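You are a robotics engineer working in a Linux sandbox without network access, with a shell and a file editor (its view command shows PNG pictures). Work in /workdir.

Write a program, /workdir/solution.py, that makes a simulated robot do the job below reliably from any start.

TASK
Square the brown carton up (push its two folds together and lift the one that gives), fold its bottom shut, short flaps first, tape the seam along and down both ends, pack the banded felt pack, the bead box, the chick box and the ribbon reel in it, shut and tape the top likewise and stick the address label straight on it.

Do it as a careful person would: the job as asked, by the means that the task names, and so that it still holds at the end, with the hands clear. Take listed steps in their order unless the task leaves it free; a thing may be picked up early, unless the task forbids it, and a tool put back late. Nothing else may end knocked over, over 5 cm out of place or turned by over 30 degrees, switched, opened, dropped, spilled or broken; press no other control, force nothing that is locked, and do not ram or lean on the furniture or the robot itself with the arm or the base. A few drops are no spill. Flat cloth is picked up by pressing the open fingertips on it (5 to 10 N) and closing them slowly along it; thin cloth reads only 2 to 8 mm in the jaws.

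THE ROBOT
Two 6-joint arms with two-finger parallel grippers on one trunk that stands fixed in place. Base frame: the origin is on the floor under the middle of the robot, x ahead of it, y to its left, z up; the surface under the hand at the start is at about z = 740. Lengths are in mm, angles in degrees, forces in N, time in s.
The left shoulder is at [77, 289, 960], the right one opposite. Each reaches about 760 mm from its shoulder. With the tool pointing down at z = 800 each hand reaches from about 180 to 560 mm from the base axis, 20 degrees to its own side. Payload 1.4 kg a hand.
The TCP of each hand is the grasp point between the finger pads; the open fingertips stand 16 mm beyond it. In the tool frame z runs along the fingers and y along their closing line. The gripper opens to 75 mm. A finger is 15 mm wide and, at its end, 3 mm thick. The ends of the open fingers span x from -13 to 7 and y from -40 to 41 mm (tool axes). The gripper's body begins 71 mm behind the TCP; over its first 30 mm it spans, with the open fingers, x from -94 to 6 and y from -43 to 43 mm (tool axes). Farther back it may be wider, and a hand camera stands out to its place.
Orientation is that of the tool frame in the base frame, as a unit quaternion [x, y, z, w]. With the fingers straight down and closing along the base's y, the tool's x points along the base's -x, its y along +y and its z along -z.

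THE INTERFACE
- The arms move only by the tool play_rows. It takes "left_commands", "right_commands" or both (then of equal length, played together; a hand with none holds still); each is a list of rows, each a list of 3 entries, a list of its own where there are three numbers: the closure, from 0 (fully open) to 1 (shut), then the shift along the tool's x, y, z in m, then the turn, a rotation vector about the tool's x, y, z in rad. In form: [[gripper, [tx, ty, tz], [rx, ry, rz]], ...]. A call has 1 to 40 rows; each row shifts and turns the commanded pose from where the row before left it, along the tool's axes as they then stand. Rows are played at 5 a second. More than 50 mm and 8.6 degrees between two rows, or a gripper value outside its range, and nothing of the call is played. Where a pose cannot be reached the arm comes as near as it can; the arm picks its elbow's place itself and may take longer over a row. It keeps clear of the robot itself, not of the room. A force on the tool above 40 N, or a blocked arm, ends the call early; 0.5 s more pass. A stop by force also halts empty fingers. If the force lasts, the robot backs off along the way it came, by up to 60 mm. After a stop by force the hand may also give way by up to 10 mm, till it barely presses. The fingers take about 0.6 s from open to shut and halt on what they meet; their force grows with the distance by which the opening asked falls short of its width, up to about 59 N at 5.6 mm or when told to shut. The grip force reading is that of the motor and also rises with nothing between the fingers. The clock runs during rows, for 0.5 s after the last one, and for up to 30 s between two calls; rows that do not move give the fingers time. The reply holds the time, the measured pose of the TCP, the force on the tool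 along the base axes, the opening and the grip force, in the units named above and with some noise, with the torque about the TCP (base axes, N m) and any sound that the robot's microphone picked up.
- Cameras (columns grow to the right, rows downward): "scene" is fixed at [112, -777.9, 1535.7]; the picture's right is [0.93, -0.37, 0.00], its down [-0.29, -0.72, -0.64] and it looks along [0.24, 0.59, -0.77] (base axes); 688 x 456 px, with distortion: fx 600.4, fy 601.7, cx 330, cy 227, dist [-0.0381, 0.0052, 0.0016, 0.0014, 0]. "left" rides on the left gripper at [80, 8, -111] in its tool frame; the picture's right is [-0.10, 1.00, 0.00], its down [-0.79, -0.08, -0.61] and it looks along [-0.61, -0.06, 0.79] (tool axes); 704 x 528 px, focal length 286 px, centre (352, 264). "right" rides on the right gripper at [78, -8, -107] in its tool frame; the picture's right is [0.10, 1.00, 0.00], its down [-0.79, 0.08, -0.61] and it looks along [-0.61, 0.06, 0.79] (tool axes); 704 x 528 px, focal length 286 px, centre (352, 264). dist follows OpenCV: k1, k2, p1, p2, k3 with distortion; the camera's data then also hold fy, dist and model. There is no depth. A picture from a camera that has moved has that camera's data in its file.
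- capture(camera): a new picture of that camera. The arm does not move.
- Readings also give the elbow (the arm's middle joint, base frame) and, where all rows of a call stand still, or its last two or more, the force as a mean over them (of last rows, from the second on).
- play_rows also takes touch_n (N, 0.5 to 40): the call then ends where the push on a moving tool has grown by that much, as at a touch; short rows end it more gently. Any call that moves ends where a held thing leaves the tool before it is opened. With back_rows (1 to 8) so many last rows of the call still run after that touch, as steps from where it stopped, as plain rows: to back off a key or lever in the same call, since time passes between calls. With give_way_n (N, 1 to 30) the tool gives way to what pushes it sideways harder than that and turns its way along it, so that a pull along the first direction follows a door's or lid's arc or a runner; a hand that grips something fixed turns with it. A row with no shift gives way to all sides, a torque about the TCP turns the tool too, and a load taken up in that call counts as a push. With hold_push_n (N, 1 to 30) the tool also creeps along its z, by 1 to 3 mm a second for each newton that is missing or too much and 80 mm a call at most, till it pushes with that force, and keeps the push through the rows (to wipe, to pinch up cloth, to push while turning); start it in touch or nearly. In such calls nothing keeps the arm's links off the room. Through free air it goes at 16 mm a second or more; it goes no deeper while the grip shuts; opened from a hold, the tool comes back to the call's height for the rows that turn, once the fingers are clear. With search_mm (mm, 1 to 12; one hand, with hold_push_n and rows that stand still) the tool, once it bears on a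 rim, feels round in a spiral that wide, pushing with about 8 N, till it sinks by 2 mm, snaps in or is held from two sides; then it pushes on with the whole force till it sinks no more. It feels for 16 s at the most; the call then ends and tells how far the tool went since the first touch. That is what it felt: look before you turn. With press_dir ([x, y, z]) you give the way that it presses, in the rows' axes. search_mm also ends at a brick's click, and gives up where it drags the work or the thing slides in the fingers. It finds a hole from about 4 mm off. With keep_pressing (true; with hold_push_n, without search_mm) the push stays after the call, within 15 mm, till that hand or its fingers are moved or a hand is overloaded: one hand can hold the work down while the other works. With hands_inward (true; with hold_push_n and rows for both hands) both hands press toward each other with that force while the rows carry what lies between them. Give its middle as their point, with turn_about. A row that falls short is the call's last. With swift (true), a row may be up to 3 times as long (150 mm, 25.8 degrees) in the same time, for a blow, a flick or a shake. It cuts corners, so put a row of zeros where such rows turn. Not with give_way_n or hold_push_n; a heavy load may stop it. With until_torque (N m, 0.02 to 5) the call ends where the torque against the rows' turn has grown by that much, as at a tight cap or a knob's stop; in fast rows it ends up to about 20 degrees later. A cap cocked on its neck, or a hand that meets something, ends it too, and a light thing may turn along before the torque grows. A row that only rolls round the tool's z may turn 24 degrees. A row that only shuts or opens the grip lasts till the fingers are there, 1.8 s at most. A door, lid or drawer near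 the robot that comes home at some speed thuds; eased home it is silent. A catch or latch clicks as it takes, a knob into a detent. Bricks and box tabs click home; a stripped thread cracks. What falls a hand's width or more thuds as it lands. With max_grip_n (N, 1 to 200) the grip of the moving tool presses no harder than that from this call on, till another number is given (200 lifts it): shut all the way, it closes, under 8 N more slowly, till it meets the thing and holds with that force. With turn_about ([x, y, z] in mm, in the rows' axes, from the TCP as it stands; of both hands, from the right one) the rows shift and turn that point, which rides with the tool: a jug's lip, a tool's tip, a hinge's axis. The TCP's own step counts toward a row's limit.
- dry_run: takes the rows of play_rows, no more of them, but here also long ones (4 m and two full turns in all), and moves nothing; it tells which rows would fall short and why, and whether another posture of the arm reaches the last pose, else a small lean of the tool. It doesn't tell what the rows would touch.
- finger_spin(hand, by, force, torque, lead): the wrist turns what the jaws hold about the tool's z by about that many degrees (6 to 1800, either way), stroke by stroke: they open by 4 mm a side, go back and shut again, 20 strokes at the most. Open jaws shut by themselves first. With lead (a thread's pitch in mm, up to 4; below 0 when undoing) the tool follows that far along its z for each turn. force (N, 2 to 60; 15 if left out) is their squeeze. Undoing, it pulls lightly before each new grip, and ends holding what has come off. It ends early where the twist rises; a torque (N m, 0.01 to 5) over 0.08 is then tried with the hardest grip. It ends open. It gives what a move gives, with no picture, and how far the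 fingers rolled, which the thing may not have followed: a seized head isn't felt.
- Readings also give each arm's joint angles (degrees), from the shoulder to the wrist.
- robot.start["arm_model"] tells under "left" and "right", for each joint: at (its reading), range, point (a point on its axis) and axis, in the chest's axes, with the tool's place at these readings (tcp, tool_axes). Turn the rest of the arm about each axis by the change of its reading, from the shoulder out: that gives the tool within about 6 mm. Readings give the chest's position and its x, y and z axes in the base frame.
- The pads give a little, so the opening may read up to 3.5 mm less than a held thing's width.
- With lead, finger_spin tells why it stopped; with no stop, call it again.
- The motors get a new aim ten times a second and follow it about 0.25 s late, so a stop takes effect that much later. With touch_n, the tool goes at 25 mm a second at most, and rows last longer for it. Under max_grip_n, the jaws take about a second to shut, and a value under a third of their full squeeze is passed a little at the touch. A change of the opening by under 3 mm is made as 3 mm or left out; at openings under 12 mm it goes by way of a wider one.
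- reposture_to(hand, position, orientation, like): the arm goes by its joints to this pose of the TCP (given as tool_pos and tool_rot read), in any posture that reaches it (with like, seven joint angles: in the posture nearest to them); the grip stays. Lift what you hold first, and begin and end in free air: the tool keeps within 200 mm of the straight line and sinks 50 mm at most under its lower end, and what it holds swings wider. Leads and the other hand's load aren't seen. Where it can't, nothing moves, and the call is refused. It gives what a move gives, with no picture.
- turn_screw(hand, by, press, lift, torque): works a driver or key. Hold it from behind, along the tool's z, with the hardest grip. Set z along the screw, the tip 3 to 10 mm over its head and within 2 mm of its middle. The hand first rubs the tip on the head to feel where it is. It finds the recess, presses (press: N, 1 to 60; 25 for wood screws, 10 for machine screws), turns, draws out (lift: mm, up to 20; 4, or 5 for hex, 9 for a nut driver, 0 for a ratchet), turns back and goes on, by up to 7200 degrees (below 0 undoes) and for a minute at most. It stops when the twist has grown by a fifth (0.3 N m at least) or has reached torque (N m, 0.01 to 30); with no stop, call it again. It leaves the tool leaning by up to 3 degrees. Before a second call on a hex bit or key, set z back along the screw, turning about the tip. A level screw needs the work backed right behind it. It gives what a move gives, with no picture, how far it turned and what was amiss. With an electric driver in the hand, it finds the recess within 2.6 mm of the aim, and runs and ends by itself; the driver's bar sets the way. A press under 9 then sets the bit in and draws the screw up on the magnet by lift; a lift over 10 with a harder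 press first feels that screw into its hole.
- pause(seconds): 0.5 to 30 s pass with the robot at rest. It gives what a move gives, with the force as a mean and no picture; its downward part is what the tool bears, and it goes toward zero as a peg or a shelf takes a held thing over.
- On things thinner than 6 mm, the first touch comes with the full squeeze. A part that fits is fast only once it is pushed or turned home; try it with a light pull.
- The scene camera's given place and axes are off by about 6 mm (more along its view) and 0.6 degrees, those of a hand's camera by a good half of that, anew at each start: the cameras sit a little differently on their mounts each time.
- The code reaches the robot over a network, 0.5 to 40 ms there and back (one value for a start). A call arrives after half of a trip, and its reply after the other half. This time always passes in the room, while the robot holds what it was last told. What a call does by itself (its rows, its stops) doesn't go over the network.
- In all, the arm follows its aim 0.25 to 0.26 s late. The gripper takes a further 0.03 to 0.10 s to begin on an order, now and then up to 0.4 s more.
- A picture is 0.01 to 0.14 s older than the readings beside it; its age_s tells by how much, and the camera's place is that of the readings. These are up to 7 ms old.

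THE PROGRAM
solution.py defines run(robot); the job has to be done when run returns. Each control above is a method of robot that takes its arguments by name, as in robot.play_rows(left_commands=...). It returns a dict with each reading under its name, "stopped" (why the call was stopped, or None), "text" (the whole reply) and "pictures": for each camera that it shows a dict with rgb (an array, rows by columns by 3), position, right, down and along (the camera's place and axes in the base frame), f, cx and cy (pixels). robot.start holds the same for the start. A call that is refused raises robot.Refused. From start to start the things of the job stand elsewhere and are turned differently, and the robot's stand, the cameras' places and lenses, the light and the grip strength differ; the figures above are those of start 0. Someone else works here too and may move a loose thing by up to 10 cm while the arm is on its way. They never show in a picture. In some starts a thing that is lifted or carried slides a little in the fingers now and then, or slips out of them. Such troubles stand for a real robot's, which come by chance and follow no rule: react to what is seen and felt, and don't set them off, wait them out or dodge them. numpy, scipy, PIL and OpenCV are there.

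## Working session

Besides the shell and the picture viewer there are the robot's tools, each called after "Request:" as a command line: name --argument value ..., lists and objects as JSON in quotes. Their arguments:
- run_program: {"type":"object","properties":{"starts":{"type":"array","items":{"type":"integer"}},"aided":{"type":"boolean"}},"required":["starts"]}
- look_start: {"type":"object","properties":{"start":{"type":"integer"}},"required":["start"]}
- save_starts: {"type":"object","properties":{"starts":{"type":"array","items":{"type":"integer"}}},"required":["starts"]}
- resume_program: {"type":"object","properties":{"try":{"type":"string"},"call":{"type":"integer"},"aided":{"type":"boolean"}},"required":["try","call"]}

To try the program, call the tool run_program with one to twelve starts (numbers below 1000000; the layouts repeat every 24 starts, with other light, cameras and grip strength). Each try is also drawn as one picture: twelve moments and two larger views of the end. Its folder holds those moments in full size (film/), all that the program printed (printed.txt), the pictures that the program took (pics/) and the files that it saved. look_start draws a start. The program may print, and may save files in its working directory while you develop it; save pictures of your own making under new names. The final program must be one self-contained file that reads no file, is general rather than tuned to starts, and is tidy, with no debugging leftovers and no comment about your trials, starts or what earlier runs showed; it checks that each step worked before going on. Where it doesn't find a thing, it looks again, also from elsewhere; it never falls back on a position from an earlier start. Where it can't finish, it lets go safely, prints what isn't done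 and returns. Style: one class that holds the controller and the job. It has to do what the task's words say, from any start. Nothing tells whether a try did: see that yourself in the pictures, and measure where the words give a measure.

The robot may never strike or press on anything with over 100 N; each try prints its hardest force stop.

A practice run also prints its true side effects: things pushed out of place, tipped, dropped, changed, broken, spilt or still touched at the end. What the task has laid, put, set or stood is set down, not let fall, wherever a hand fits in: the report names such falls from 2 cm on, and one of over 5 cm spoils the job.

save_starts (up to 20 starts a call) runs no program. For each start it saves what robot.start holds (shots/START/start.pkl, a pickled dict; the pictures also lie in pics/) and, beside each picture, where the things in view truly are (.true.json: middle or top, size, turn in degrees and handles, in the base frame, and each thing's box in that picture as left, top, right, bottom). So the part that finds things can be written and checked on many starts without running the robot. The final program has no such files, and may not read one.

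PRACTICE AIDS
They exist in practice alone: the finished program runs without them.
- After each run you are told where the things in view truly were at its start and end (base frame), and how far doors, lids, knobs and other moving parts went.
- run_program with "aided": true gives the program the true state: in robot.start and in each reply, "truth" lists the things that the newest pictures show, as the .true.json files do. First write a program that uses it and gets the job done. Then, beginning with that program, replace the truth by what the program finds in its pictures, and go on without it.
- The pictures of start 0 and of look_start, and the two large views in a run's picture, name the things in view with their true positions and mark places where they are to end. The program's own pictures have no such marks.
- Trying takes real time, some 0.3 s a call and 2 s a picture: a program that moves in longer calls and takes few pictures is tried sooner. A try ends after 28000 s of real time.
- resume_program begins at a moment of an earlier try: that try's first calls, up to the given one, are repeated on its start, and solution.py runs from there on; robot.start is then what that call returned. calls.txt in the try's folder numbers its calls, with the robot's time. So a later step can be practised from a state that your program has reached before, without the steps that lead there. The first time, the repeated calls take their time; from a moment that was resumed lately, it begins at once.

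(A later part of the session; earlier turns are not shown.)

```bash
cd /workdir; cat dev.py x3.py solution.py; cat fk.sh last.sh
```

```text
"dev layer: truth, logging, resume"
import sys,os,glob,pickle,builtins,time,traceback
exec(compile(''.join(open(f).read() for f in sorted(glob.glob('/workdir/src/*.py'))),'/workdir/core.py','exec'))
open('/workdir/core.py','w').write(''.join(open(f).read() for f in sorted(glob.glob('/workdir/src/*.py'))))
A=vec
INRUN='/runs/' in os.getcwd(); _log=open('log.txt','w') if INRUN else sys.stdout
def print(*a,**k): builtins.print(*a,**k,file=_log,flush=True)
def f0(v): return '['+' '.join('%.0f'%x for x in np.ravel(v))+']'
def f1(v): return '['+' '.join('%.1f'%x for x in np.ravel(v))+']'
def f2(v): return '['+' '.join('%.2f'%x for x in np.ravel(v))+']'
CAL0={'left':(A(-0.52,0.84,-0.10,0.68,0.69,1.11),A(-2.13,-2.05,5.12),A(-0.30,-0.34,6.84,0.12,-0.18,-0.04)),'right':(A(0.65,0.14,0.44,-0.97,2.31,0.85),A(3.71,2.62,-2.31),A(11.12,1.28,-12.51,-0.02,-0.42,-0.07))}
CAL1={'left':(A(-1.39,0.88,0,-1.26,-0.17,-0.90),A(-13.17,-8.39,0.87),A(-3.61,-3.27,-2.15,-0.24,0.17,0.02)),'right':(A(-0.08,-0.75,0.52,-5.53,0.48,0.76),A(-21.67,1.47,-0.17),A(-4.33,0.26,6.04,-0.08,-0.05,0.06))}
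def load_state(run,call):
    return pickle.load(open(glob.glob('/workdir/runs/%03d_*/state/%d.pk'%(run,call))[0],'rb'))
class Mock:
    "kinematic stand-in for the robot"
    class Refused(Exception): pass
    def __init__(s,start): s.start=start; s.r=dict(start); s.P=None
    def play_rows(s,**kw):
        r={k:v for k,v in s.r.items() if 'reach' not in k}; r['stopped']=None
        for h in SIDE:
            for i,(g,t,w) in enumerate(kw.get(h+'_commands',[])):
                assert np.linalg.norm(t)<=.05 and np.linalg.norm(w)<=.1501,(t,w)
                p,R=s.P[h]; p=p+R@A(*t)*1000; R=R@Rotation.from_rotvec(w).as_matrix(); q=inverse(h,p,R)
                if (q<LOWEST-A(0,0,17,0,0,0)).any() or (q>HIGHEST).any(): r[h+' hand out of reach']=(i,f0(p),f0(q)); break
                s.P[h]=(p,R); r[h+'_joint angles']=list(np.insert(q,2,0)); r[h+'_grip_width']=75*(1-g); r[h+'_tool_pos']=p; r[h+'_tool_rot']=Rotation.from_matrix(R).as_quat()
        r['t']+=.5+.2*max(len(kw.get(h+'_commands',[])) for h in SIDE); s.r=r; return r
    def pause(s,seconds): return s.r
    def capture(s,camera): return dict(s.r,pictures={camera:pickle.load(open('/workdir/shots/1/start.pkl','rb'))['pictures'][camera]})
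class Dev(Packer):
    def __init__(s,robot,cal=None,at=None):
        "at=(run,call): resume"
        if robot is None:
            if isinstance(at,tuple): st=load_state(*at); robot=Mock(st['reading'])
            else:
                import json; r=pickle.load(open('/workdir/shots/%d/start.pkl'%(at or 1),'rb')); r['truth']=[t for j in glob.glob('/workdir/shots/%d/pics/*.true.json'%(at or 1)) for t in json.load(open(j))['things']]; robot=Mock(r)
        super().__init__(robot); s.T={}; s.calls=0; s.mem={}; s.verbose=True
        if isinstance(at,tuple):
            try: s.__dict__.update(load_state(*at))
            except IndexError:
                print('no state'); s.calls=at[1]
                for h in SIDE: s.opening[h]=s.reading[h+'_grip_width']
            s.reading=robot.start
        for h,c in (cal or {}).items(): s.joint_error[h],s.base_error[h],s.mount_error[h]=c
        if isinstance(robot,Mock): robot.P={h:forward(h,s.aim[h])[:2] for h in SIDE}
        s.note(); s.dirty=False
    def note(s):
        t=s.reading.get('truth') or []; s.T.update({x['name']:x for x in t}); s.fresh={x['name'] for x in t}
    def save(s):
        if INRUN and s.dirty:
            os.makedirs('state',exist_ok=True); d={k:v for k,v in s.__dict__.items() if k not in('robot','verbose','plan')}; d['reading']={k:v for k,v in s.reading.items() if k!='pictures'}
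            if 'after' in d: d['aim']={**d['aim'],**d.pop('after')}
            pickle.dump(d,open('state/%d.pk'%s.calls,'wb')); s.dirty=False
    def call(s,name,**kw):
        r=super().call(name,**kw); s.calls+=1; s.note(); s.dirty=True
        extra={k:v for k,v in r.items() if not k.startswith(('left_','right_','chest','left joints','right joints','stopped')) and k not in('t','taken','text','truth','pictures','arm_model')}
        if r.get('stopped') or extra: print('  !!',s.calls,(r.get('stopped') or '')[:200],extra)
        return r
    def play(s,*a,**k):
        ok=super().play(*a,**k); s.save(); return ok
    def jaws(s,*a,**k):
        w=super().jaws(*a,**k); s.save(); return w
    def say(s,*a): print('%3d %5.1f'%(s.calls,s.reading['t']),*a)
    def snap(s,cam,name=None):
        pic=s.call('capture',camera=cam)['pictures'][cam]; s.save()
        if name and INRUN: cv2.imwrite(name+'.png',pic['rgb'][...,::-1]); pickle.dump(dict(pic=pic,q={h:s.angles(h) for h in SIDE},truth=s.reading.get('truth')),open(name+'.pkl','wb'))
        return pic
    def flaps(s):
        return ' '.join('%s:%.0f'%(''.join(w[0] for w in n.split()[2:]),t['now']) for n,t in sorted(s.T.items()) if n in s.fresh and 'now' in t and abs(t['now'])>0.6 and 'back wall' not in n and 'left wall' not in n)
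    def true_box(s):
        T=s.T; th=[T[k]['now'] for k in('brown carton left wall','brown carton right wall') if k in s.fresh]; th=th[0] if th else 90
        ct,st=cos(th),sin(th); M=[];W=[]
        wall={'front':A(-75*ct,75*st+1.75,0),'back':A(75*ct,-75*st-1.75,0),'left':A(-110-1.75*st,-1.75*ct,0),'right':A(110+1.75*st,1.75*ct,0)}
        for k,p in wall.items():
            nm='brown carton' if k=='front' else 'brown carton %s wall'%k
            if nm in s.fresh: M.append(p); W.append(T[nm]['centre'])
            for end,sg in(('top',1),('bottom',-1)):
                nm='brown carton %s %s flap'%(k,end)
                if nm in s.fresh: M.append(p+Z*sg*(48 if k in('front','back') else 44.9)); W.append(T[nm]['pivot'])
        if len(M)<3: return np.zeros(3),np.eye(3)
        M,W=np.array(M),np.array(W,float); R=Rotation.align_vectors(W-W.mean(0),M-M.mean(0))[0].as_matrix()
        return W.mean(0)-R@M.mean(0),R
    def show(s,name=None,cam='scene'):
        if name is not None: s.snap(cam,name)
        c,B=s.true_box(); s.say('BOX',f0(c),'az%.0f'%(arctan(B[1,0],B[0,0])%180),'' if abs(B[2,2])>.9995 else 'x'+f2(B[:,0])+'z'+f2(B[:,2]),s.flaps()); return c,B
    def true_things(s):
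        for n,t in s.T.items():
            if 'size' in t and 'centre' in t and 'carton' not in n and 'label' not in n: s.blocks[n]=(A(*t['centre']),turn(Z,t['yaw']),A(*t['size'])/2)
        if 'address label' in s.T:
            t=s.T['address label']; R=turn(Z,t['yaw']); s.blocks['feeder']=(A(*t['centre'][:2],778)+R@A(0,15,0),R,A(60,72,40))
def guarded(f):
    def run(robot):
        try: f(robot)
        except Exception: print(traceback.format_exc()[-900:])
    return run
from dev import *
def rep(g,W):
    for h,w in W.items():
        R=g.pose(h,w['q'])[1]; print('  ',h,'cost %.1f'%w['cost'],'margin %.0f'%margin(w['aims']).min(),'z',f2(R[0,:,2]),f2(R[-1,:,2]),'x',f2(R[0,:,0]),f2(R[-1,:,0]),'steps',f0(angle_between(R[1:],R[:-1])))
def errs(g,W,k): return ' '.join(f0(g.pose(h,None,TIP)[0]-g.pose(h,W[h]['q'][k],TIP)[0])+f1(g.push(h,TIP)) for h in W)
def stand(x,y,az,z=864): return A(x,y,z),frame(Z,-heading(az))
def carry(g,start,goal,roll,ends,fine=True):
    t=time.time(); W=g.plan_carry(start,goal,roll,ends); rep(g,W); print('plan %.1f s'%(time.time()-t))
    g.arrive(W,g.surroundings()+[whole_carton(start,ends)]); n=len(W['left']['q'])
    for ks in ([[1,2]]+[[k] for k in range(3,n-2)]+[[n-2,n-1]] if fine else [list(range(1,n))]):
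        g.follow(W,ks,mm=10,deg=3.5); c,B=g.true_box(); print(*[f0(B.T@(g.pose(h,None,TIP)[0]-c)) for h in SIDE],errs(g,W,ks[-1]),end=''); g.show()
def why(g,hand,knots,point,opening,beside=None,touching=False,rigid=False):
    "which knots have no pose, and the best margins"
    able=True
    for i,k in enumerate(knots):
        q=g.solve(hand,k['place'],k['axes'],point).reshape(-1,6); room=np.minimum(margin(q),margin(g.loaded(hand,q,k.get('force',0*Z),point))); room=np.where(np.isfinite(k.get('dislike',0)+room),room,-99)
        ok=room>1.5; gap=np.full(len(q),-99.); ag=gap.copy()
        if ok.any():
            gap[ok]=g.clearance(hand,q[ok],k['blocks'],opening,touching)
            if beside is not None: ag[ok]=g.arms_gap(hand,q[ok],beside['q'][i] if isinstance(beside,dict) else beside,opening)
        fin=(gap>0)&((ag>ARMS_APART) if beside is not None else True); able=able&fin if rigid else fin
        print('   knot',i,'reach',ok.sum(),'free',(gap>0).sum(),'apart',fin.sum(),'rigid',able.sum(),'margin %.0f gap %.0f arms %.0f'%(room.max(),gap.max(),ag[gap>0].max() if (gap>0).any() else -99),f0(q[room.argmax()]))
def explain(g):
    "make plan print why it fails"
    old=g.plan
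    def plan(hand,knots,point,opening,beside=None,rigid=False,touching=False):
        w=old(hand,knots,point,opening,beside,rigid,touching)
        if w is None: print(' no way',hand); why(g,hand,knots,point,opening,beside,touching,rigid)
        return w
    g.plan=plan
def fold(g,box,names,steps,others,mock=False,fine=True,watch=30,w=30,along={},back=True):
    "steps: (deg, r, force, rise)"
    K={h:[hook_knot(box,names[h],d,r,f,g.surroundings()+open_carton(box,others),w,along.get(h,0),up) for d,r,f,up in steps] for h in names}
    t=time.time(); W=g.plan_both('fold',{h:dict(knots=K[h],point=TIP,opening=w,touching=True) for h in SIDE}) if len(names)==2 else {h:g.plan_one(h,'fold',K[h],TIP,w,touching=True) for h in names}
    W={h:W[h] for h in SIDE if h in W}; rep(g,W); print('plan %.1f s'%(time.time()-t))
    g.arrive(W,g.surroundings()+open_carton(box,{**{n:0 for n in FLAPS},**others})); n=len(steps)
    for ks in ([[k] for k in range(1,n)] if fine else [list(range(1,n))]):
        g.follow(W,ks); k=ks[-1]; print(steps[k][0],errs(g,W,k),end=''); c,B=g.show()
        if not mock and (np.linalg.norm(c-box[0])>watch or abs(B[:,0]@box[1][:,1])>.25): return False
    return True
SHORT={'left':'left','right':'right'}; LONG={'left':'far','right':'near'}
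import sys; sys.path.insert(0,'/workdir')
from x3 import *
@guarded
def run(robot):
    g=Dev(robot,CAL1,at=(55,42)); g.true_things(); explain(g); mock=robot is None
    box=upright(*g.show()); g.call('pause',seconds=25); g.show()
    for h in ('right','left'):
        p,R=g.pose(h); g.play({h:[g.solve(h,p+Z*d+crease(box,h)[1]*d/3,R) for d in(40,80)]},mm=15); g.show()
    g.travel({'right':A(0,-10,100,60,90,0)},blocks=g.surroundings()+open_carton(box,{n:0 for n in FLAPS}))
    bl=g.surroundings()+open_carton(box,{'far':0,'near':0})
    K=[press_knot(*on_flap(box,'left',d,r),f,bl) for d,r,f in((40,60,0),(65,60,0),(90,60,4),(115,60,4),(135,60,5),(150,60,5),(165,60,5))]
    W={'left':g.plan_one('left','x',K,TIP,0,touching=True)}; rep(g,W); g.arrive(W,bl+open_carton(box,{'left':62,'right':62}))
    for ks in([1,2,3],[4],[5],[6],[5,4,3,2,1,0],[1,2,3,4,5,6],[5,4,3,2,1,0]): g.follow(W,ks); print(errs(g,W,ks[-1]),end=''); g.show()
#!/bin/bash
cd /tmp && python3 -c "
import runpy; runpy.run_path('/workdir/solution.py')['run'](None)" 2>&1 | tail -n ${1:-25}
#!/bin/bash
ls -d /workdir/runs/*_* | sort | tail -1
```

```bash
cd /workdir; cat x.py exp.py; cat runs/023_*/solution.py; cat runs/056_*/log.txt; ls runs/056_*/ runs/056_*/film
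```

```text
from dev import *
def gun_balls():
    b=[(0,0,w,12) for w in(-14,0,14)]+[(-102+39*cos(a),58+39*sin(a),w,14) for a in range(0,360,30) for w in(-12,12)]
    b+=[(u,32,0,16) for u in(-175,-210,-245,-280)]+[(u,v,-26,3) for u,v in((-25,0),(-55,3),(-90,5),(-125,12),(-160,15),(-25,25),(-160,70))]
    return np.array(b,float)
def true_gun(g):
    t=g.T['red tape gun']; G=turn(Z,t['yaw']); return A(*t['centre'])+G@A(141.5,-49.5,0),G
def reach(g,hand,p,R,point=(0,0,0),n=1):
    aim=p.copy()
    for i in range(n):
        aim=aim+p-g.pose(hand,None,point)[0]; g.play({hand:[g.solve(hand,aim,R,point)[0]]})
def turn_gun(g,o,G,deg,ug=-235,beta=10):
    H=frame(A(sin(beta),0,-cos(beta)),-X); P=A(ug,32,-2); R=G@H; p=o+G@P; c=o+G@A(-102,58,0)
    q,m=g.solve('right',p+times([70,0],Z),R); print('margins',m)
    g.travel({'right':q[0]},{'right':48}); g.play({'right':q[1:]},mm=12); reach(g,'right',p,R)
    g.say('at gun',f1(g.pose('right')[0]-p),g.jaws('right',0))
    T=turn(Z,np.linspace(0,deg,6)); q,m=g.solve('right',c+apply(T,p-c)+times([4,6,6,6,6,0],Z),T@R); print('margins',m)
    g.play({'right':q},mm=12,deg=4); g.jaws('right',48)
    g.play({'right':[g.solve('right',c+T[-1]@(p-c)+70*Z,T[-1]@R)[0]]},mm=20)
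    o2,G2=c+T[-1]@(o-c),T[-1]@G; t=true_gun(g); print('gun err',f1(t[0]-o2),f2(t[1][:,0]),f2(G2[:,0]),'red tape gun' in g.fresh); return t
def take_gun(g,o,G,beta=15,ug=-178):
    H=frame(A(sin(beta),0,-cos(beta)),X); P=A(ug,32,-7); R=G@H; p=o+G@P
    g.blocks['red tape gun']=(o+G@A(-141.5,49.5,0),G,A(154,62,29))
    q,m=g.solve('right',p+times([70,0],Z),R); print('gun margins',m)
    g.travel({'right':q[0]},{'right':44})
    g.play({'right':q[1:]},mm=12); reach(g,'right',p,R)
    g.say('at gun',f1(g.pose('right')[0]-p),g.jaws('right',0)); g.blocks.pop('red tape gun',None); o,G=true_gun(g)
    p1,R1=g.pose('right'); g.mem['gun']=(R1.T@(o-p1),R1.T@G)   # gun frame in tool axes
    b=gun_balls(); g.load['right']=np.column_stack([g.mem['gun'][0]+b[:,:3]@g.mem['gun'][1].T,b[:,3]])
    g.play({'right':[g.solve('right',p+Z*h,R)[0] for h in(40,90)]},mm=12); gun_rep(g,'lifted')
def gun_rep(g,tag):
    o,H=g.mem['gun']; p,R=g.pose('right',None,o); t=g.T['red tape gun']; G=R@H
    d=G.T@(A(*t['centre'])-p)-A(-141.5,49.5,0); dh=G.T@(A(*t['handles'][0])-p)-A(-235,32,0)
    g.say(tag,'roller',f0(p),'u',f2(G[:,0]),'F',f1(g.push('right',o)),'w%.1f'%g.reading['right_grip_width'],'slip',f0(d) if 'red tape gun' in g.fresh else '?',f0(dh),g.flaps())
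def gun_q(g,P,G,F=None):
    o,H=g.mem['gun']; q,m=g.solve('right',P,G@H.T,o)
    if np.min(m)<0: print('  !! gun IK',f0(m),f0(q))
    return q if F is None else g.loaded('right',q,F,o)
def gunG(D,tau):
    u=times(sin(tau),D)-times(cos(tau),Z); v=-times(cos(tau),D)-times(sin(tau),Z); return np.stack([u,v,np.cross(u,v)],-1)
def look(g,hand,target,dist=260,name=None,tilts=(0,20,40,55),azs=range(0,360,20),dirs=None):
    "aim the free part of the hand camera's view at the target"
    cam=A(80,0,-111); view=unit(A(-.12,0,1))
    tilt,az,roll=combinations(tilts,azs,range(0,360,20))
    z=-times(cos(tilt),Z)+times(sin(tilt),heading(az)); R=frame(z,heading(roll)); P=target-dist*apply(R,view)
    o=g.options(hand,P,R,cam,g.opening[hand],[g.surroundings()],dislike=0 if dirs is None else 30*(1-apply(R,view)@unit(dirs)),touching=False,keep=300)
    b=g.best(hand,o,'look',g.angles(OTHER[hand])); g.travel({hand:b['q'][0]}); return g.snap(hand,name)
def gun_to(g,P,G,F=(0,0,0),n=2,mm=8,deg=3):
    "free-air move of the roller with correction of place and turn"
    o,H=g.mem['gun']; want=gun_q(g,P,G)
    for i in range(n):
        g.play({'right':[want+g.mem.setdefault('sag',np.zeros(6))]},mm=mm,deg=deg); g.mem['sag']=g.mem['sag']+(want-g.angles('right'))*(1 if i==0 else .7)
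def gun_aim(g,P,G,F): return gun_q(g,P,G,F)+g.mem['sag']
def upright(c,B):
    "box frame with z up"
    B=B*(A(1,1,1) if B[2,2]>0 else A(1,-1,-1)); return c,frame(Z,B[:,0]*-np.sign(B[1,0]))   # x toward the right hand
SIDES={'right':(0,1),'left':(0,-1),'far':(1,1),'near':(1,-1)}
def hinge(box,name):
    c,B=box; k,s=SIDES[name]; out=s*B[:,k]
    return c+out*((HALF_LENGTH,HALF_WIDTH)[k]+CARD/2)+Z*(SHORT_CREASE,HALF_HEIGHT)[k],out,(HALF_WIDTH,HALF_LENGTH)[k]
def flap_point(box,name,deg,r,along=0,off=CARD/2):
    h,out,_=hinge(box,name); d=times(cos(deg),Z)-times(sin(deg),out); nrm=times(cos(deg),out)+times(sin(deg),Z)
    return h+np.asarray(r,float)[...,None]*d+off*nrm+times(along,np.cross(Z,out))
def carton_blocks(box,angles):
    bl=[]
    for name in SIDES:
        h,out,half=hinge(box,name); foot=A(*h[:2],TABLE)
        bl.append(((h+foot)/2,frame(Z,out),A(CARD/2,half,(h[2]-TABLE)/2)))
        a=angles.get(name,0)
        if a is not None: bl.append((flap_point(box,name,a,FLAP/2,off=0),frame(cos(a)*Z-sin(a)*out,cos(a)*out+sin(a)*Z),A(CARD/2,half,FLAP/2)))
    return bl
TIP=A(-.5,0,16)
def stand_off(R,n,w=0): return times(np.abs(apply(np.swapaxes(R,-1,-2),n))@A(7.5,3+w/2,0),n)
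def flap_normal(box,name,deg): return times(cos(deg),hinge(box,name)[1])+times(sin(deg),Z)
def fold_options(g,hand,box,name,pair,degs,rs,others,leans):
    h,out,_=hinge(box,name); side=np.cross(Z,out)
    t0,t1,lean,roll=combinations((15,30,45,60,75),(0,15,30,45),leans,range(0,360,15))
    share=np.clip(degs/degs.max(),0,1); tilt=t0+(t1-t0)*share
    z=times(cos(lean),-times(cos(tilt),Z)-times(sin(tilt),out))+times(sin(lean),side); R=frame(z,times(cos(roll),np.cross(Z,out) if 0 else np.cross(z,np.cross(side,z)))+times(sin(roll),np.cross(z,side)))
    N=flap_normal(box,name,degs); P=flap_point(box,name,degs,rs)+stand_off(R,N)
    scenes=[g.surroundings()+carton_blocks(box,{**others,**{n:max(d,0) for n in pair}}) for d in degs]
    return g.options(hand,P,R,TIP,0,scenes,dislike=np.abs(lean)/40,keep=60),np.hstack([t0,t1,lean,roll])
def fold(g,box,names,degs,rs,F,others,leans,back,mock=False,fine=True):
    o={h:fold_options(g,h,box,names[h],names.values(),degs,rs,others,leans) for h in SIDE}
    b=g.best_pair(o['left'][0],o['right'][0],'fold')
    for h in SIDE: print(h,o[h][1][b[h]['index']],'score %.1f gap %.1f margin %.1f'%(b[h]['score'],b[h]['gap'],b[h]['margin']))
    g.travel({h:b[h]['q'][0] for h in SIDE},{h:0 for h in SIDE},g.surroundings()+carton_blocks(box,others))
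    sag={h:b[h]['q'][0]-g.angles(h) for h in SIDE}; n=len(degs)
    for ks in ([[(k,F[k])] for k in range(1,n)] if fine else [[(k,F[k]) for k in range(1,n)]])+[[(k,0) for k in range(n-2,back-1,-1)]]:
        g.play({h:[g.loaded(h,b[h]['q'][k],-f*flap_normal(box,names[h],degs[k]),TIP)+.7*sag[h] for k,f in ks] for h in SIDE},mm=8); k=ks[-1][0]
        print(degs[k],*[f0(g.pose(h,None,TIP)[0]-g.pose(h,b[h]['q'][k],TIP)[0])+f1(g.push(h,TIP)) for h in SIDE],end=''); c,B=g.show()
        if not mock and (np.linalg.norm(c-box[0])>25 or abs(B[:,0]@box[1][:,1])>.2): return False
    return True
def slide(g,box,goal,F=5,angles={}):
    (c0,B0),(c1,B1)=box,goal; a=arctan(B0[:,1]@B1[:,0],B0[:,0]@B1[:,0]); ss=A(0,0,.5,1,1); gap=A(25,0,0,0,25); o={}; NN={}
    boxes=[(c0+(c1-c0)*s,turn(Z,a*s)@B0) for s in ss]
    for h in SIDE:
        N=np.array([hinge(b,h)[1] for b in boxes]); side=np.cross(Z,N); tilt,lean,roll=combinations((30,45,60),range(-45,46,15),range(0,360,15))
        z=times(cos(lean),-times(cos(tilt),Z)-times(sin(tilt),N))+times(sin(lean),side); R=frame(z,times(cos(roll),np.cross(z,np.cross(side,z)))+times(sin(roll),np.cross(z,side)))
        P=np.array([b[0] for b in boxes])+times(113.5+gap,N)+stand_off(R,N); NN[h]=N
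        o[h]=g.options(h,P,R,TIP,0,[g.surroundings()+carton_blocks(b,angles) for b in boxes])
    b=g.best_pair(o['left'],o['right'],'slide')
    for h in SIDE: print(h,'score %.1f gap %.1f margin %.1f'%(b[h]['score'],b[h]['gap'],b[h]['margin']))
    g.travel({h:b[h]['q'][0] for h in SIDE},{h:0 for h in SIDE},g.surroundings()+carton_blocks(box,angles))
    for ks in([(1,0),(1,F)],[(2,F),(3,F)],[(3,0),(4,0)]):
        g.play({h:[g.loaded(h,b[h]['q'][k],-f*NN[h][k],TIP) for k,f in ks] for h in SIDE},mm=8); g.show()
from lib import *
def square(g,back=(90,),FMAX=18,tilt=24,snap=False):
    t=g.truth['brown carton']; c=A(*t['centre']); c[2]=740; e=rot(Z,t['yaw'])@X; n=np.cross(Z,e)
    k0=np.tan(np.radians(tilt)); sn=np.sin(np.radians(tilt))
    RL=frame(-Z+e*k0,-n); RR=frame(-Z-e*k0,-n)
    L=c-110*e; Rr=c+260*e
    wl,wr=4.0/sn-6,9.2/sn-6
    sl=np.sign(RL[:,1]@e); sr=-np.sign(RR[:,1]@e)
    PL=A(-3,sl*(wl/2+3),16); PR=A(-3,sr*(wr/2+3),16)   # foremost edges
    jgo(g,left=[at(L-12*e+Z*60,RL,PL,g=1-wl/75),at(L-12*e+Z*25,RL,PL)],right=[at(Rr+12*e+Z*60,RR,PR,g=1-wr/75),at(Rr+12*e+Z*25,RR,PR)],tag='above')
    g.move(left=at(L-12*e-Z*9,RL,PL),right=at(Rr+12*e-Z*2,RR,PR),mm=6,tag='table')
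    z={'left':tip(g,'left',PL)[2]-740,'right':tip(g,'right',PR)[2]-740-8.7}; print(z)
    def pose(F,th,Fz=0):
        P=c+(110+150*np.cos(np.radians(th)))*e+Z*(150*np.sin(np.radians(th))+3.5); d=unit(P-L-3.5*Z)
        k=np.clip((th-20)/70,0,1.3)
        return (loaded('left',at(L+Z*z['left'],frame(-Z+e*(k0+.8*k)+.15*k*n,-n),PL),F*(d@e)*e-Z*3,PL),loaded('right',at(P+Z*z['right'],frame(-Z-e*k0+.45*k*n,-n),PR),-F*d+Fz*Z,PR))
    def hold(seq,tag):
        w=[pose(*s) for s in seq]
        g.move(left=[a for a,b in w],right=[b for a,b in w],mm=8,deg=2.5,tag=tag)
        print('   tips',f1(tip(g,'left',PL)),f1(tip(g,'right',PR)),g.carton())
    hold([(0,2,-3),(3,2,-3),(6,2,-2)],'touch')
    if snap: g.snap('left','a0'); g.snap('right','a1')
    hold([(12,2),(FMAX,2,1),(FMAX,5,1),(FMAX,9,1)],'push')
    hold([(14,13,1),(9,20),(6,30),(4,45),(4,60)],'lift')
    g.mem.update(c=c,e=e,n=n)
    hold([(4,a) for a in(70,80,90,98,105)],'over')
    return c,e,n

from kin import *
def box_pose(g):
    "centre and axes (x long, y back->front wall, z bottom->top) from the truth"
    T=g.truth; th=[T[k]['now'] for k in('brown carton left wall','brown carton right wall') if k in T and k in g.fresh]; th=th[0] if th else 90
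    ct,st=np.cos(np.radians(th)),np.sin(np.radians(th)); M=[];W=[]
    wall={'front':A(-75*ct,75*st+1.75,0),'back':A(75*ct,-75*st-1.75,0),'left':A(-110-1.75*st,-1.75*ct,0),'right':A(110+1.75*st,1.75*ct,0)}
    for k,p in wall.items():
        nm='brown carton' if k=='front' else 'brown carton %s wall'%k
        if nm in g.fresh: M.append(p); W.append(T[nm]['centre'])
        for end,s in(('top',1),('bottom',-1)):
            nm='brown carton %s %s flap'%(k,end)
            if nm in g.fresh: M.append(p+Z*s*(48 if k in('front','back') else 44.9)); W.append(T[nm]['pivot'])
    M,W=np.array(M),np.array(W,float); r,res=Rot.align_vectors(W-W.mean(0),M-M.mean(0)); R=r.as_matrix()
    if res>4 or len(M)<4: print('   box_pose: n',len(M),'res %.1f'%res)
    return W.mean(0)-R@M.mean(0),R
def show(g,name=None,cam='scene'):
    g.snap(cam,name); c,B=box_pose(g); print('   BOX',f0(c),'x',f2(B[:,0]),'z',f2(B[:,2]),g.carton().split('|')[0].strip()); return c,B
def level(B):
    "nearest orientation that has one axis vertical"
    k=np.argmax(np.abs(B[2])); v=B[:,k]*np.sign(B[2,k]); return Rot.align_vectors([Z],[v])[0].as_matrix()@B
FINE=True
HALF=A(113.5,78.5,124)
def rest_height(B,half=HALF): return 740+np.abs(B[2])@half
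def carry(g,c,B,hands,path,F=6,mm=10,deg=3,tag='carry',weight=.9,out=30):
    "hands: h->(contact point, inward normal (box frame), tool point, opening, [R per knot]); path: [(c,B)]"
    def way(h,k,f,back=0,fz=0,up=0):
        P,N,pt,w,Rs=hands[h]; ck,Bk=path[k]; return loaded(h,at(ck+Bk@(P-back*N)+up*Z,Rs[k],pt,g=1-w/75),f*Bk@N+fz*Z,pt)
    jgo(g,**{h:[way(h,0,0,out,up=90),way(h,0,0,out)] for h in hands},tag=tag+' near')
    g.move(**{h:[way(h,0,0,4),way(h,0,1),way(h,0,F)] for h in hands},mm=6,deg=2,tag=tag+' squeeze')
    n=len(path)
    for ks in([[k] for k in range(0,n)] if FINE else (range(1,n//2+1),range(n//2+1,n))):
        g.move(**{h:[way(h,k,F,fz=weight/2*(k<n-1)) for k in ks] for h in hands},mm=mm,deg=deg,tag=tag)
        cb,Bb=box_pose(g); print('      tips in box',*[f0(Bb.T@(tip(g,h,hands[h][2])-cb)) for h in hands],g.carton().split('|')[0].strip(),end=''); print('      err',f0(cb-path[ks[-1]][0]),f0(np.degrees(Rot.from_matrix(Bb@path[ks[-1]][1].T).as_rotvec())))
    g.move(**{h:[way(h,n-1,F,fz=-.5),way(h,n-1,0,3),way(h,n-1,0,out)] for h in hands},mm=6,deg=2,tag=tag+' release')
def quarter(g,c,B,axis,sgn,P,c1,g0,g1,a0,camdir,w=60,tilt=40,pit=10,half0=HALF,half1=HALF,F=6,tag='q'):
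    "axis: box-frame inward normal of the left hand's wall; P: point in the wall's plane"
    d=B@axis; t=np.linspace(0,1,11); path=[]
    for u in t:
        Bk=rot(d,sgn*90*u)@B; ck=c+(A(*c1[:2],0)-c*A(1,1,0))*u; ck[2]=rest_height(Bk)+(14*np.sin(np.pi*u)**.4 if 0<u<1 else 0)+(rest_height(Bk,half0)-rest_height(Bk))*(1-u)+(rest_height(Bk,half1)-rest_height(Bk))*u; path.append((ck,Bk))
    RL=[]
    for u,(ck,Bk) in zip(t,path):
        x=rot(d,a0)@Bk@camdir; gam=np.radians(g0+(g1-g0)*u); RL.append(frame(d*np.cos(gam)+x*np.sin(gam),x))
    n=np.cross(Z,d); RR=frame(-Z-d*np.tan(np.radians(tilt))+n*np.tan(np.radians(pit)),-n); D=np.abs(axis)@HALF
    sr=-np.sign(RR[:,1]@d)
    carry(g,c,B,{'left':(P-axis*D,axis,A(-10,0,16),w,RL),'right':(P+axis*D,-axis,A(0,3*sr,16),0,[RR]*len(t))},path,F=F,tag=tag)
def flap_pt(c,out,D,hz,th,r,along=0):
    "point on the outer face of an upper flap; out: outward normal of its wall"
    t=np.radians(th); return c+out*D+Z*hz+r*(Z*np.cos(t)-out*np.sin(t))+2.5*(out*np.cos(t)+Z*np.sin(t))+along*np.cross(Z,out)
import sys; sys.path.insert(0,'/workdir')
from lib import *
from exp import *
def run(robot):
    g=Rig(robot,CAL1); c,e,n=[g.mem[k] for k in 'cen']
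    RR=g.pose('right')[1]; PR=A(-3,0,16)
    def P(th,r=150): return c+(110+r*np.cos(np.radians(th)))*e+Z*(r*np.sin(np.radians(th))+5)
    jgo(g,left=[(g.cmd['left'][0]+A(0,60,60),g.cmd['left'][1]),(A(330,250,930),down(-30,20))],tag='clear')
    p0=g.cmd['right'][0]; d=p0-P(108)
    g.go('right',*[(P(a)+d-Z*3,RR) for a in np.arange(112,137,4)],mm=12,tag='push')
    show(g,'p'); robot.pause(seconds=2)
    g.go('right',*[(P(a,150+max(0,125-a)*1.2)+d,RR) for a in np.arange(130,89,-5)],mm=20,tag='back')
    show(g)
    g.by('right',A(-50,-150,30)); show(g); robot.pause(seconds=10); show(g,'A')
 42  81.4 BOX [400 -76 864] az115  bbf:-5 fbf:-1 ftf:2 lbf:121 rbf:119 rw:88
 43 106.9 BOX [400 -76 864] az115  bbf:-5 fbf:-1 ftf:2 lbf:122 rbf:121 rw:88
 44 108.8 BOX [400 -76 864] az115  bbf:-5 fbf:-1 ftf:2 lbf:122 rbf:72 rw:87
 45 110.7 BOX [390 -60 864] az115  bbf:-5 fbf:-1 ftf:2 lbf:73 rbf:72 rw:87
   left cost 6.5 margin 11 z [0.14 -0.18 -0.97] [0.00 -0.00 -1.00] x [-0.42 0.88 -0.22] [-0.29 0.96 -0.00] steps [0 0 0 0 12 13]
[-4 9 -10][-0.6 0.6 -0.9] 48 120.4 BOX [387 -59 864] az115  bbf:-5 fbf:-1 ftf:2 lbf:115 rbf:72 rw:87
[-16 22 -17][-0.5 0.7 0.9] 49 121.7 BOX [369 -27 864] az116  bbf:-5 fbf:-1 ftf:1 lbf:116 rbf:74 rw:87
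[-15 23 -6][-0.7 1.0 -1.1] 50 123.2 BOX [368 -14 864] az114  bbf:-5 fbf:-1 ftf:1 lbf:112 rbf:78 rw:87
[-13 25 -1][-0.8 1.4 -0.4] 51 124.7 BOX [364 -4 864] az111  bbf:-5 fbf:-1 ftf:1 lbf:112 rbf:90 rw:87
[3 -2 -7][-0.6 0.4 2.4] 52 130.2 BOX [365 -12 864] az112  bbf:-5 fbf:-1 ftf:1 lbf:74 rbf:73 rw:87
[-15 30 -2][-0.7 0.5 0.4] 53 135.8 BOX [365 -1 864] az110  bbf:-5 fbf:-1 ftf:1 lbf:74 rbf:93 rw:88
[2 -3 -6][-0.3 0.2 2.2] 54 141.3 BOX [368 -10 864] az111  bbf:-5 fbf:-1 ftf:1 lbf:73 rbf:72 rw:87
runs/056_start1/:
calls.txt
film
film.png
log.txt
printed.txt
solution.py
state

runs/056_start1/film:
00_65s.png
01_70s.png
02_75s.png
03_75s.png
04_81s.png
05_107s.png
06_113s.png
07_120s.png
08_130s.png
09_130s.png
10_141s.png
11_141s.png
```

View /workdir/start0/pics/000_scene.png

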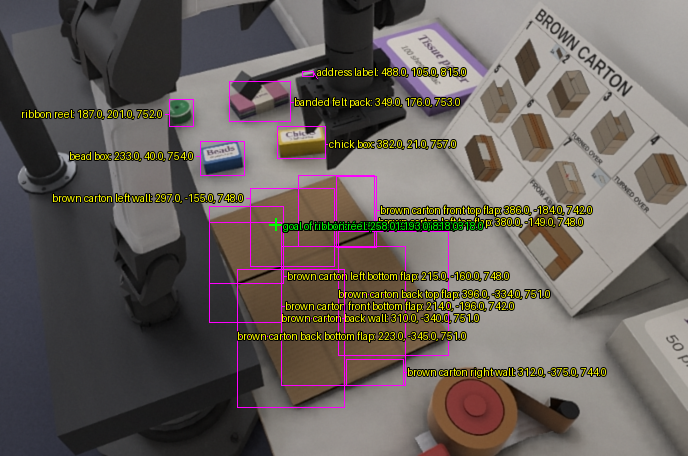

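```bash
cd /workdir; ls runs/004_start0 runs/004_start0/pics v | head -100
```

```text
runs/004_start0:
b0.pkl
b0.png
c0.pkl
c0.png
c1.pkl
c1.png
c2.pkl
c2.png
calls.txt
film
film.png
g0.pkl
g0.png
g1.pkl
g1.png
g2.pkl
g2.png
g3.pkl
g3.png
g4.pkl
g4.png
g5.pkl
g5.png
g6.pkl
g6.png
l0.pkl
l0.png
l1.pkl
l1.png
pics
printed.txt
solution.py

runs/004_start0/pics:
000_left.json
000_left.png
000_right.json
000_right.png
000_scene.json
000_scene.png
004_right.json
004_right.png
006_right.json
006_right.png
009_right.json
009_right.png
011_right.json
011_right.png
014_right.json
014_right.png
016_right.json
016_right.png
019_right.json
019_right.png
021_right.json
021_right.png
024_right.json
024_right.png
026_right.json
026_right.png
029_left.json
029_left.png
031_left.json
031_left.png
034_left.json
034_left.png

v:
a.png
b.png
board.png
g.png
lay.png
lf.png
scenes0.png
scenes1.png
scenes2.png
scenes3.png
t.png
```

View /workdir/runs/056_start1/film.png

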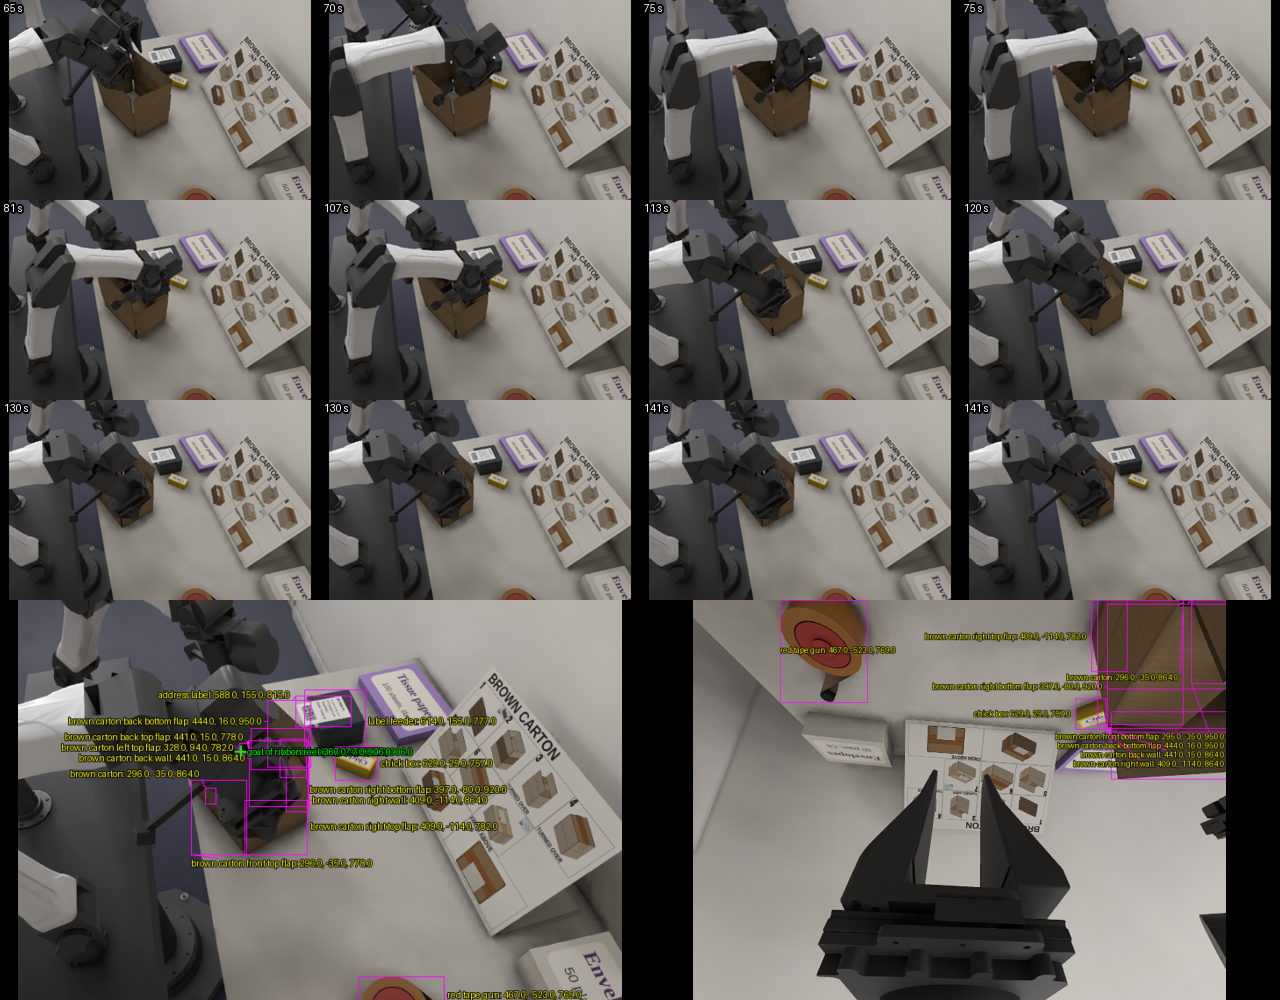

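View /workdir/v/board.png

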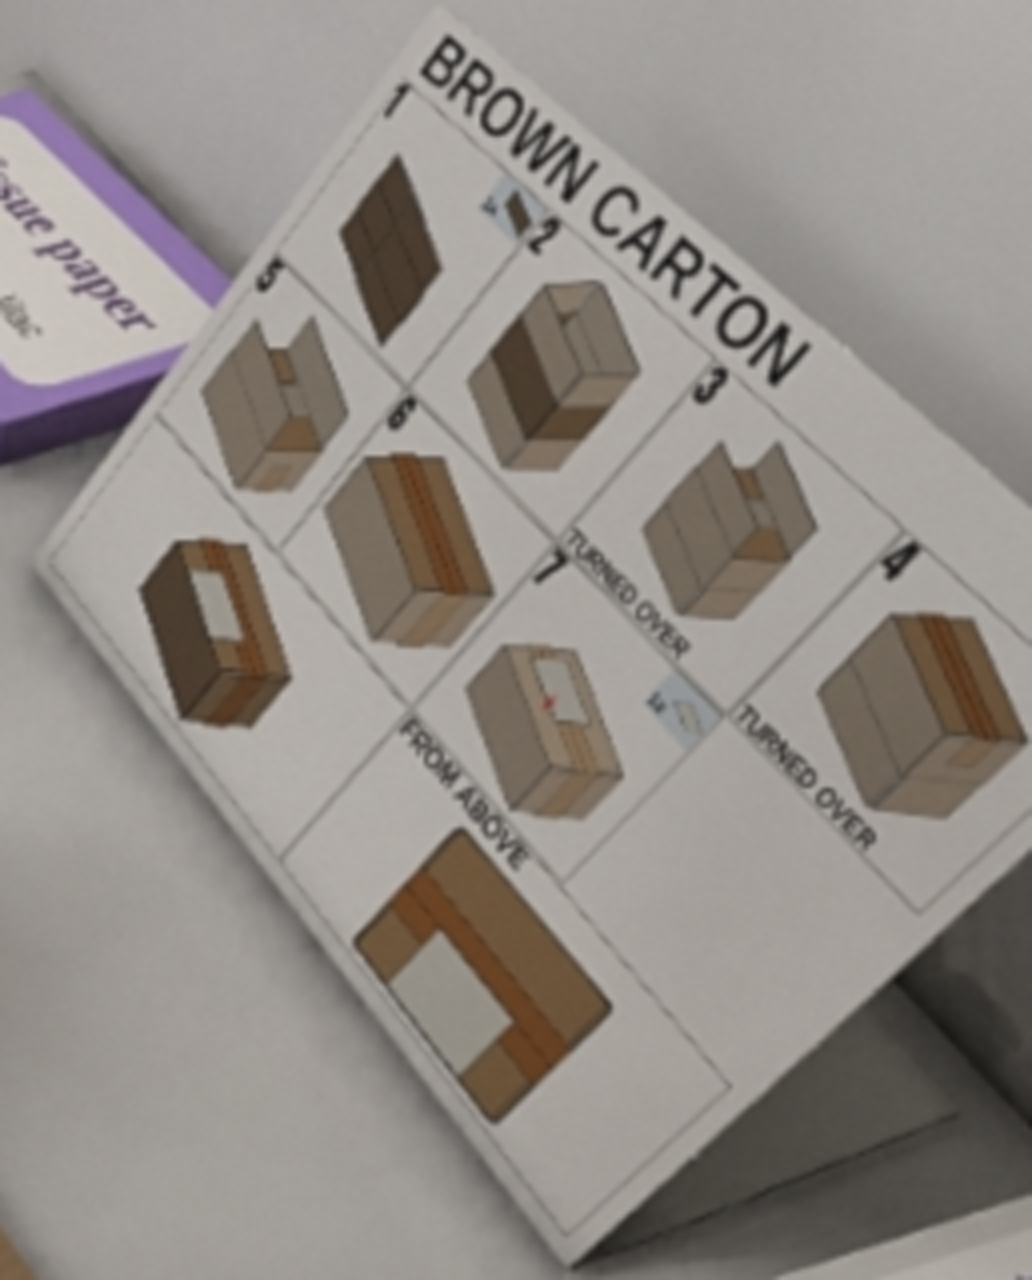

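```bash
cd /workdir; python3 - <<'E'
import json,glob
for j in glob.glob('shots/1/pics/000_scene.true.json'):
    d=json.load(open(j))
    for t in d['things']: print({k:v for k,v in t.items() if k!='box'})
E
cat runs/055_*/log.txt | tail -32
```

```text
{'name': 'brown carton', 'centre': [433.0, -105.0, 742.0], 'size': [220.0, 96.0, 4.0], 'yaw': -90.0, 'tilt': 0, 'foot_top_z': [740.0, 743.0]}
{'name': 'banded felt pack', 'centre': [288.0, 242.0, 753.0], 'size': [111.0, 53.0, 26.0], 'yaw': 80.0, 'tilt': 0, 'foot_top_z': [740.0, 766.0]}
{'name': 'brown carton inside', 'top': [391.0, -105.0, 818.0], 'size': [208.0, 138.0], 'yaw': -90.0}
{'name': 'bead box', 'centre': [372.0, 131.0, 754.0], 'size': [70.0, 45.0, 28.0], 'yaw': 160.0, 'tilt': 0, 'foot_top_z': [740.0, 768.0]}
{'name': 'chick box', 'centre': [629.0, 25.0, 757.0], 'size': [85.0, 40.0, 35.0], 'yaw': 136.0, 'tilt': 0, 'foot_top_z': [740.0, 775.0]}
{'name': 'ribbon reel', 'centre': [415.0, 279.0, 752.0], 'size': [54.0, 54.0, 24.0], 'yaw': 103.0, 'tilt': 0, 'foot_top_z': [740.0, 764.0]}
{'name': 'address label', 'centre': [588.0, 155.0, 815.0], 'size': [76.0, 114.0, 0.0], 'yaw': -90.0, 'tilt': 0, 'foot_top_z': [814.0, 816.0]}
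{'name': 'brown carton left bottom flap', 'centre': [351.0, -70.0, 748.0], 'handles': [[321.0, -94.0, 749.0]], 'moves': 'turns', 'axis': [0.0, -1.0, 0.03], 'pivot': [389.0, -70.0, 748.0], 'now': 0.0, 'shut_open': [90.0, 0.0]}
{'name': 'brown carton front bottom flap', 'centre': [347.0, -105.0, 742.0], 'handles': [[317.0, -69.0, 742.0]], 'moves': 'turns', 'axis': [0.0, 1.0, 0.0], 'pivot': [385.0, -105.0, 742.0], 'now': 0.0, 'shut_open': [90.0, 0.0]}
{'name': 'brown carton left wall', 'centre': [433.0, -70.0, 748.0], 'moves': 'turns', 'axis': [-1.0, 0.0, 0.0], 'pivot': [433.0, -145.0, 749.0], 'now': 2.0, 'shut_open': [90.0, 0.0]}
{'name': 'brown carton back bottom flap', 'centre': [347.0, -255.0, 751.0], 'handles': [[317.0, -291.0, 751.0]], 'moves': 'turns', 'axis': [0.0, -1.0, 0.0], 'pivot': [385.0, -255.0, 751.0], 'now': 0.0, 'shut_open': [90.0, 0.0]}
{'name': 'brown carton back wall', 'centre': [433.0, -255.0, 751.0], 'moves': 'turns', 'axis': [-1.0, 0.0, 0.0], 'pivot': [433.0, -365.0, 749.0], 'now': 178.0, 'shut_open': [90.0, 0.0]}
{'name': 'brown carton right bottom flap', 'centre': [351.0, -290.0, 744.0], 'handles': [[321.0, -266.0, 744.0]], 'moves': 'turns', 'axis': [0.0, 1.0, -0.03], 'pivot': [389.0, -290.0, 744.0], 'now': -0.0, 'shut_open': [90.0, 0.0]}
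{'name': 'brown carton left top flap', 'centre': [515.0, -70.0, 748.0], 'handles': [[545.0, -70.0, 748.0]], 'moves': 'turns', 'axis': [0.0, 1.0, -0.03], 'pivot': [477.0, -70.0, 748.0], 'now': 0.0, 'shut_open': [90.0, 0.0]}
{'name': 'brown carton front top flap', 'centre': [519.0, -105.0, 742.0], 'handles': [[549.0, -105.0, 742.0]], 'moves': 'turns', 'axis': [0.0, -1.0, 0.0], 'pivot': [481.0, -105.0, 742.0], 'now': 0.0, 'shut_open': [90.0, 0.0]}
{'name': 'brown carton right wall', 'centre': [433.0, -290.0, 744.0], 'moves': 'turns', 'axis': [-1.0, 0.0, 0.0], 'pivot': [433.0, -215.0, 743.0], 'now': 2.0, 'shut_open': [90.0, 0.0]}
45 [-8 3 4][2.6 -3.5 -5.1] [7 -3 2][-2.0 3.7 -3.8] 38  76.5 BOX [402 -78 864] az116  bbf:-5 btf:1 fbf:-4 ftf:1 lbf:33 rbf:35 rw:80
65 [-10 12 5][2.4 -3.6 -7.3] [11 -6 10][-1.3 4.5 -7.4] 39  77.7 BOX [402 -78 864] az116  bbf:-8 btf:1 fbf:-7 ftf:1 lbf:44 rbf:48 rw:80
85 [-4 12 14][1.7 -2.9 -10.1] [12 -7 16][-0.3 4.6 -9.8] 40  79.2 BOX [405 -77 864] az116  bbf:-8 btf:3 fbf:-6 ftf:-1 lbf:59 rbf:66 rw:84
100 [-3 8 -2][-0.8 -0.2 -4.3] [4 -3 -2][-0.3 -0.4 -3.8] 41  80.3 BOX [401 -76 864] az115  bbf:-5 fbf:-1 ftf:1 lbf:98 rbf:104 rw:88
115 [-4 11 -6][-1.3 0.5 -3.1] [5 -6 0][0.4 0.1 -4.5] 42  81.4 BOX [400 -76 864] az115  bbf:-5 fbf:-1 ftf:2 lbf:121 rbf:119 rw:88
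80 [-2 5 -1][-0.1 -0.8 -0.2] [3 -1 0][-0.5 0.2 -0.0] 43  83.5 BOX [400 -76 864] az115  bbf:-5 fbf:-1 ftf:2 lbf:75 rbf:80 rw:88
45 [-2 1 -5][-0.7 0.0 1.6] [2 0 -2][-0.1 -0.5 0.6] 44  85.4 BOX [400 -76 864] az115  bbf:-5 fbf:-1 ftf:2 lbf:62 rbf:61 rw:87
 45  85.4 BOX [400 -76 864] az115  bbf:-5 fbf:-1 ftf:2 lbf:62 rbf:61 rw:87
   left cost 5.2 margin 19 z [0.28 -0.58 -0.77] [0.28 -0.58 -0.77] x [-0.33 0.69 -0.64] [-0.33 0.69 -0.64] steps [8 0 0 0 0 0 8]
   right cost 4.6 margin 36 z [0.59 0.47 -0.66] [0.59 0.47 -0.66] x [0.54 -0.83 -0.12] [0.54 -0.83 -0.12] steps [0 0 0 0 0 0 0]
plan 0.7 s
-12 [-0 1 3][0.2 -0.8 -0.7] [-1 0 2][2.0 0.7 -1.5] 47  93.6 BOX [400 -76 864] az115  bbf:-5 fbf:-1 ftf:2 lbf:62 rbf:61 rw:87
0 [2 3 -4][0.1 -0.1 0.7] [-4 -2 -2][2.5 1.3 -1.7] 48  94.6 BOX [400 -77 864] az115  bbf:-4 fbf:-1 ftf:2 lbf:62 rbf:61 rw:87
5 [1 3 -5][-1.9 -0.9 0.7] [-3 -2 -1][3.9 2.2 -1.6] 49  95.8 BOX [400 -76 864] az115  fbf:2 ftf:1 lbf:62 rbf:61 rw:88
12 [1 4 -3][-3.2 -2.3 -0.7] [-3 -4 1][7.6 4.0 -4.0] 50  96.9 BOX [400 -76 864] az115  bbf:5 btf:1 fbf:6 ftf:1 lbf:62 rbf:61 rw:90
25 [13 9 1][-5.4 -4.1 -3.1] [-12 -7 -9][11.2 5.2 -6.3] 51  98.2 BOX [404 -75 864] az115  bbf:5 btf:3 fbf:6 ftf:-2 lbf:62 rbf:61 rw:90
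42 [31 18 5][-7.9 -5.6 -5.3] [-14 -7 -6][14.2 6.7 -11.2] 52 100.2 BOX [414 -71 864] az115  bbf:6 btf:2 fbf:4 ftf:-3 lbf:62 rbf:61 rw:90
  !! 53 stopped in row 5 (right hand): the held thing left the tool; the commanded pose is now the measured one {}
Traceback (most recent call last):
  File "/workdir/dev.py", line 93, in run
    try: f(robot)
         ~^^^^^^^
  File "solution.py", line 9, in run
    if ok: fold(g,box,LONG,[(-12,58,0,45),(-12,58,0,0),(0,58,0,0),(5,58,2,0),(12,56,4,0),(25,54,6,0),(42,52,7,0),(20,54,0,20)],{'left':57,'right':57},mock)
           ~~~~^^^^^^^^^^^^^^^^^^^^^^^^^^^^^^^^^^^^^^^^^^^^^^^^^^^^^^^^^^^^^^^^^^^^^^^^^^^^^^^^^^^^^^^^^^^^^^^^^^^^^^^^^^^^^^^^^^^^^^^^^^^^^^^^^^^^^^^^^^^^
  File "/workdir/x3.py", line 38, in fold
    g.follow(W,ks); k=ks[-1]; print(steps[k][0],errs(g,W,k),end=''); c,B=g.show()
    ~~~~~~~~^^^^^^
  File "/workdir/core.py", line 518, in follow
    raise Trouble("an arm was stopped at its work")
dev.Trouble: an arm was stopped at its work
```

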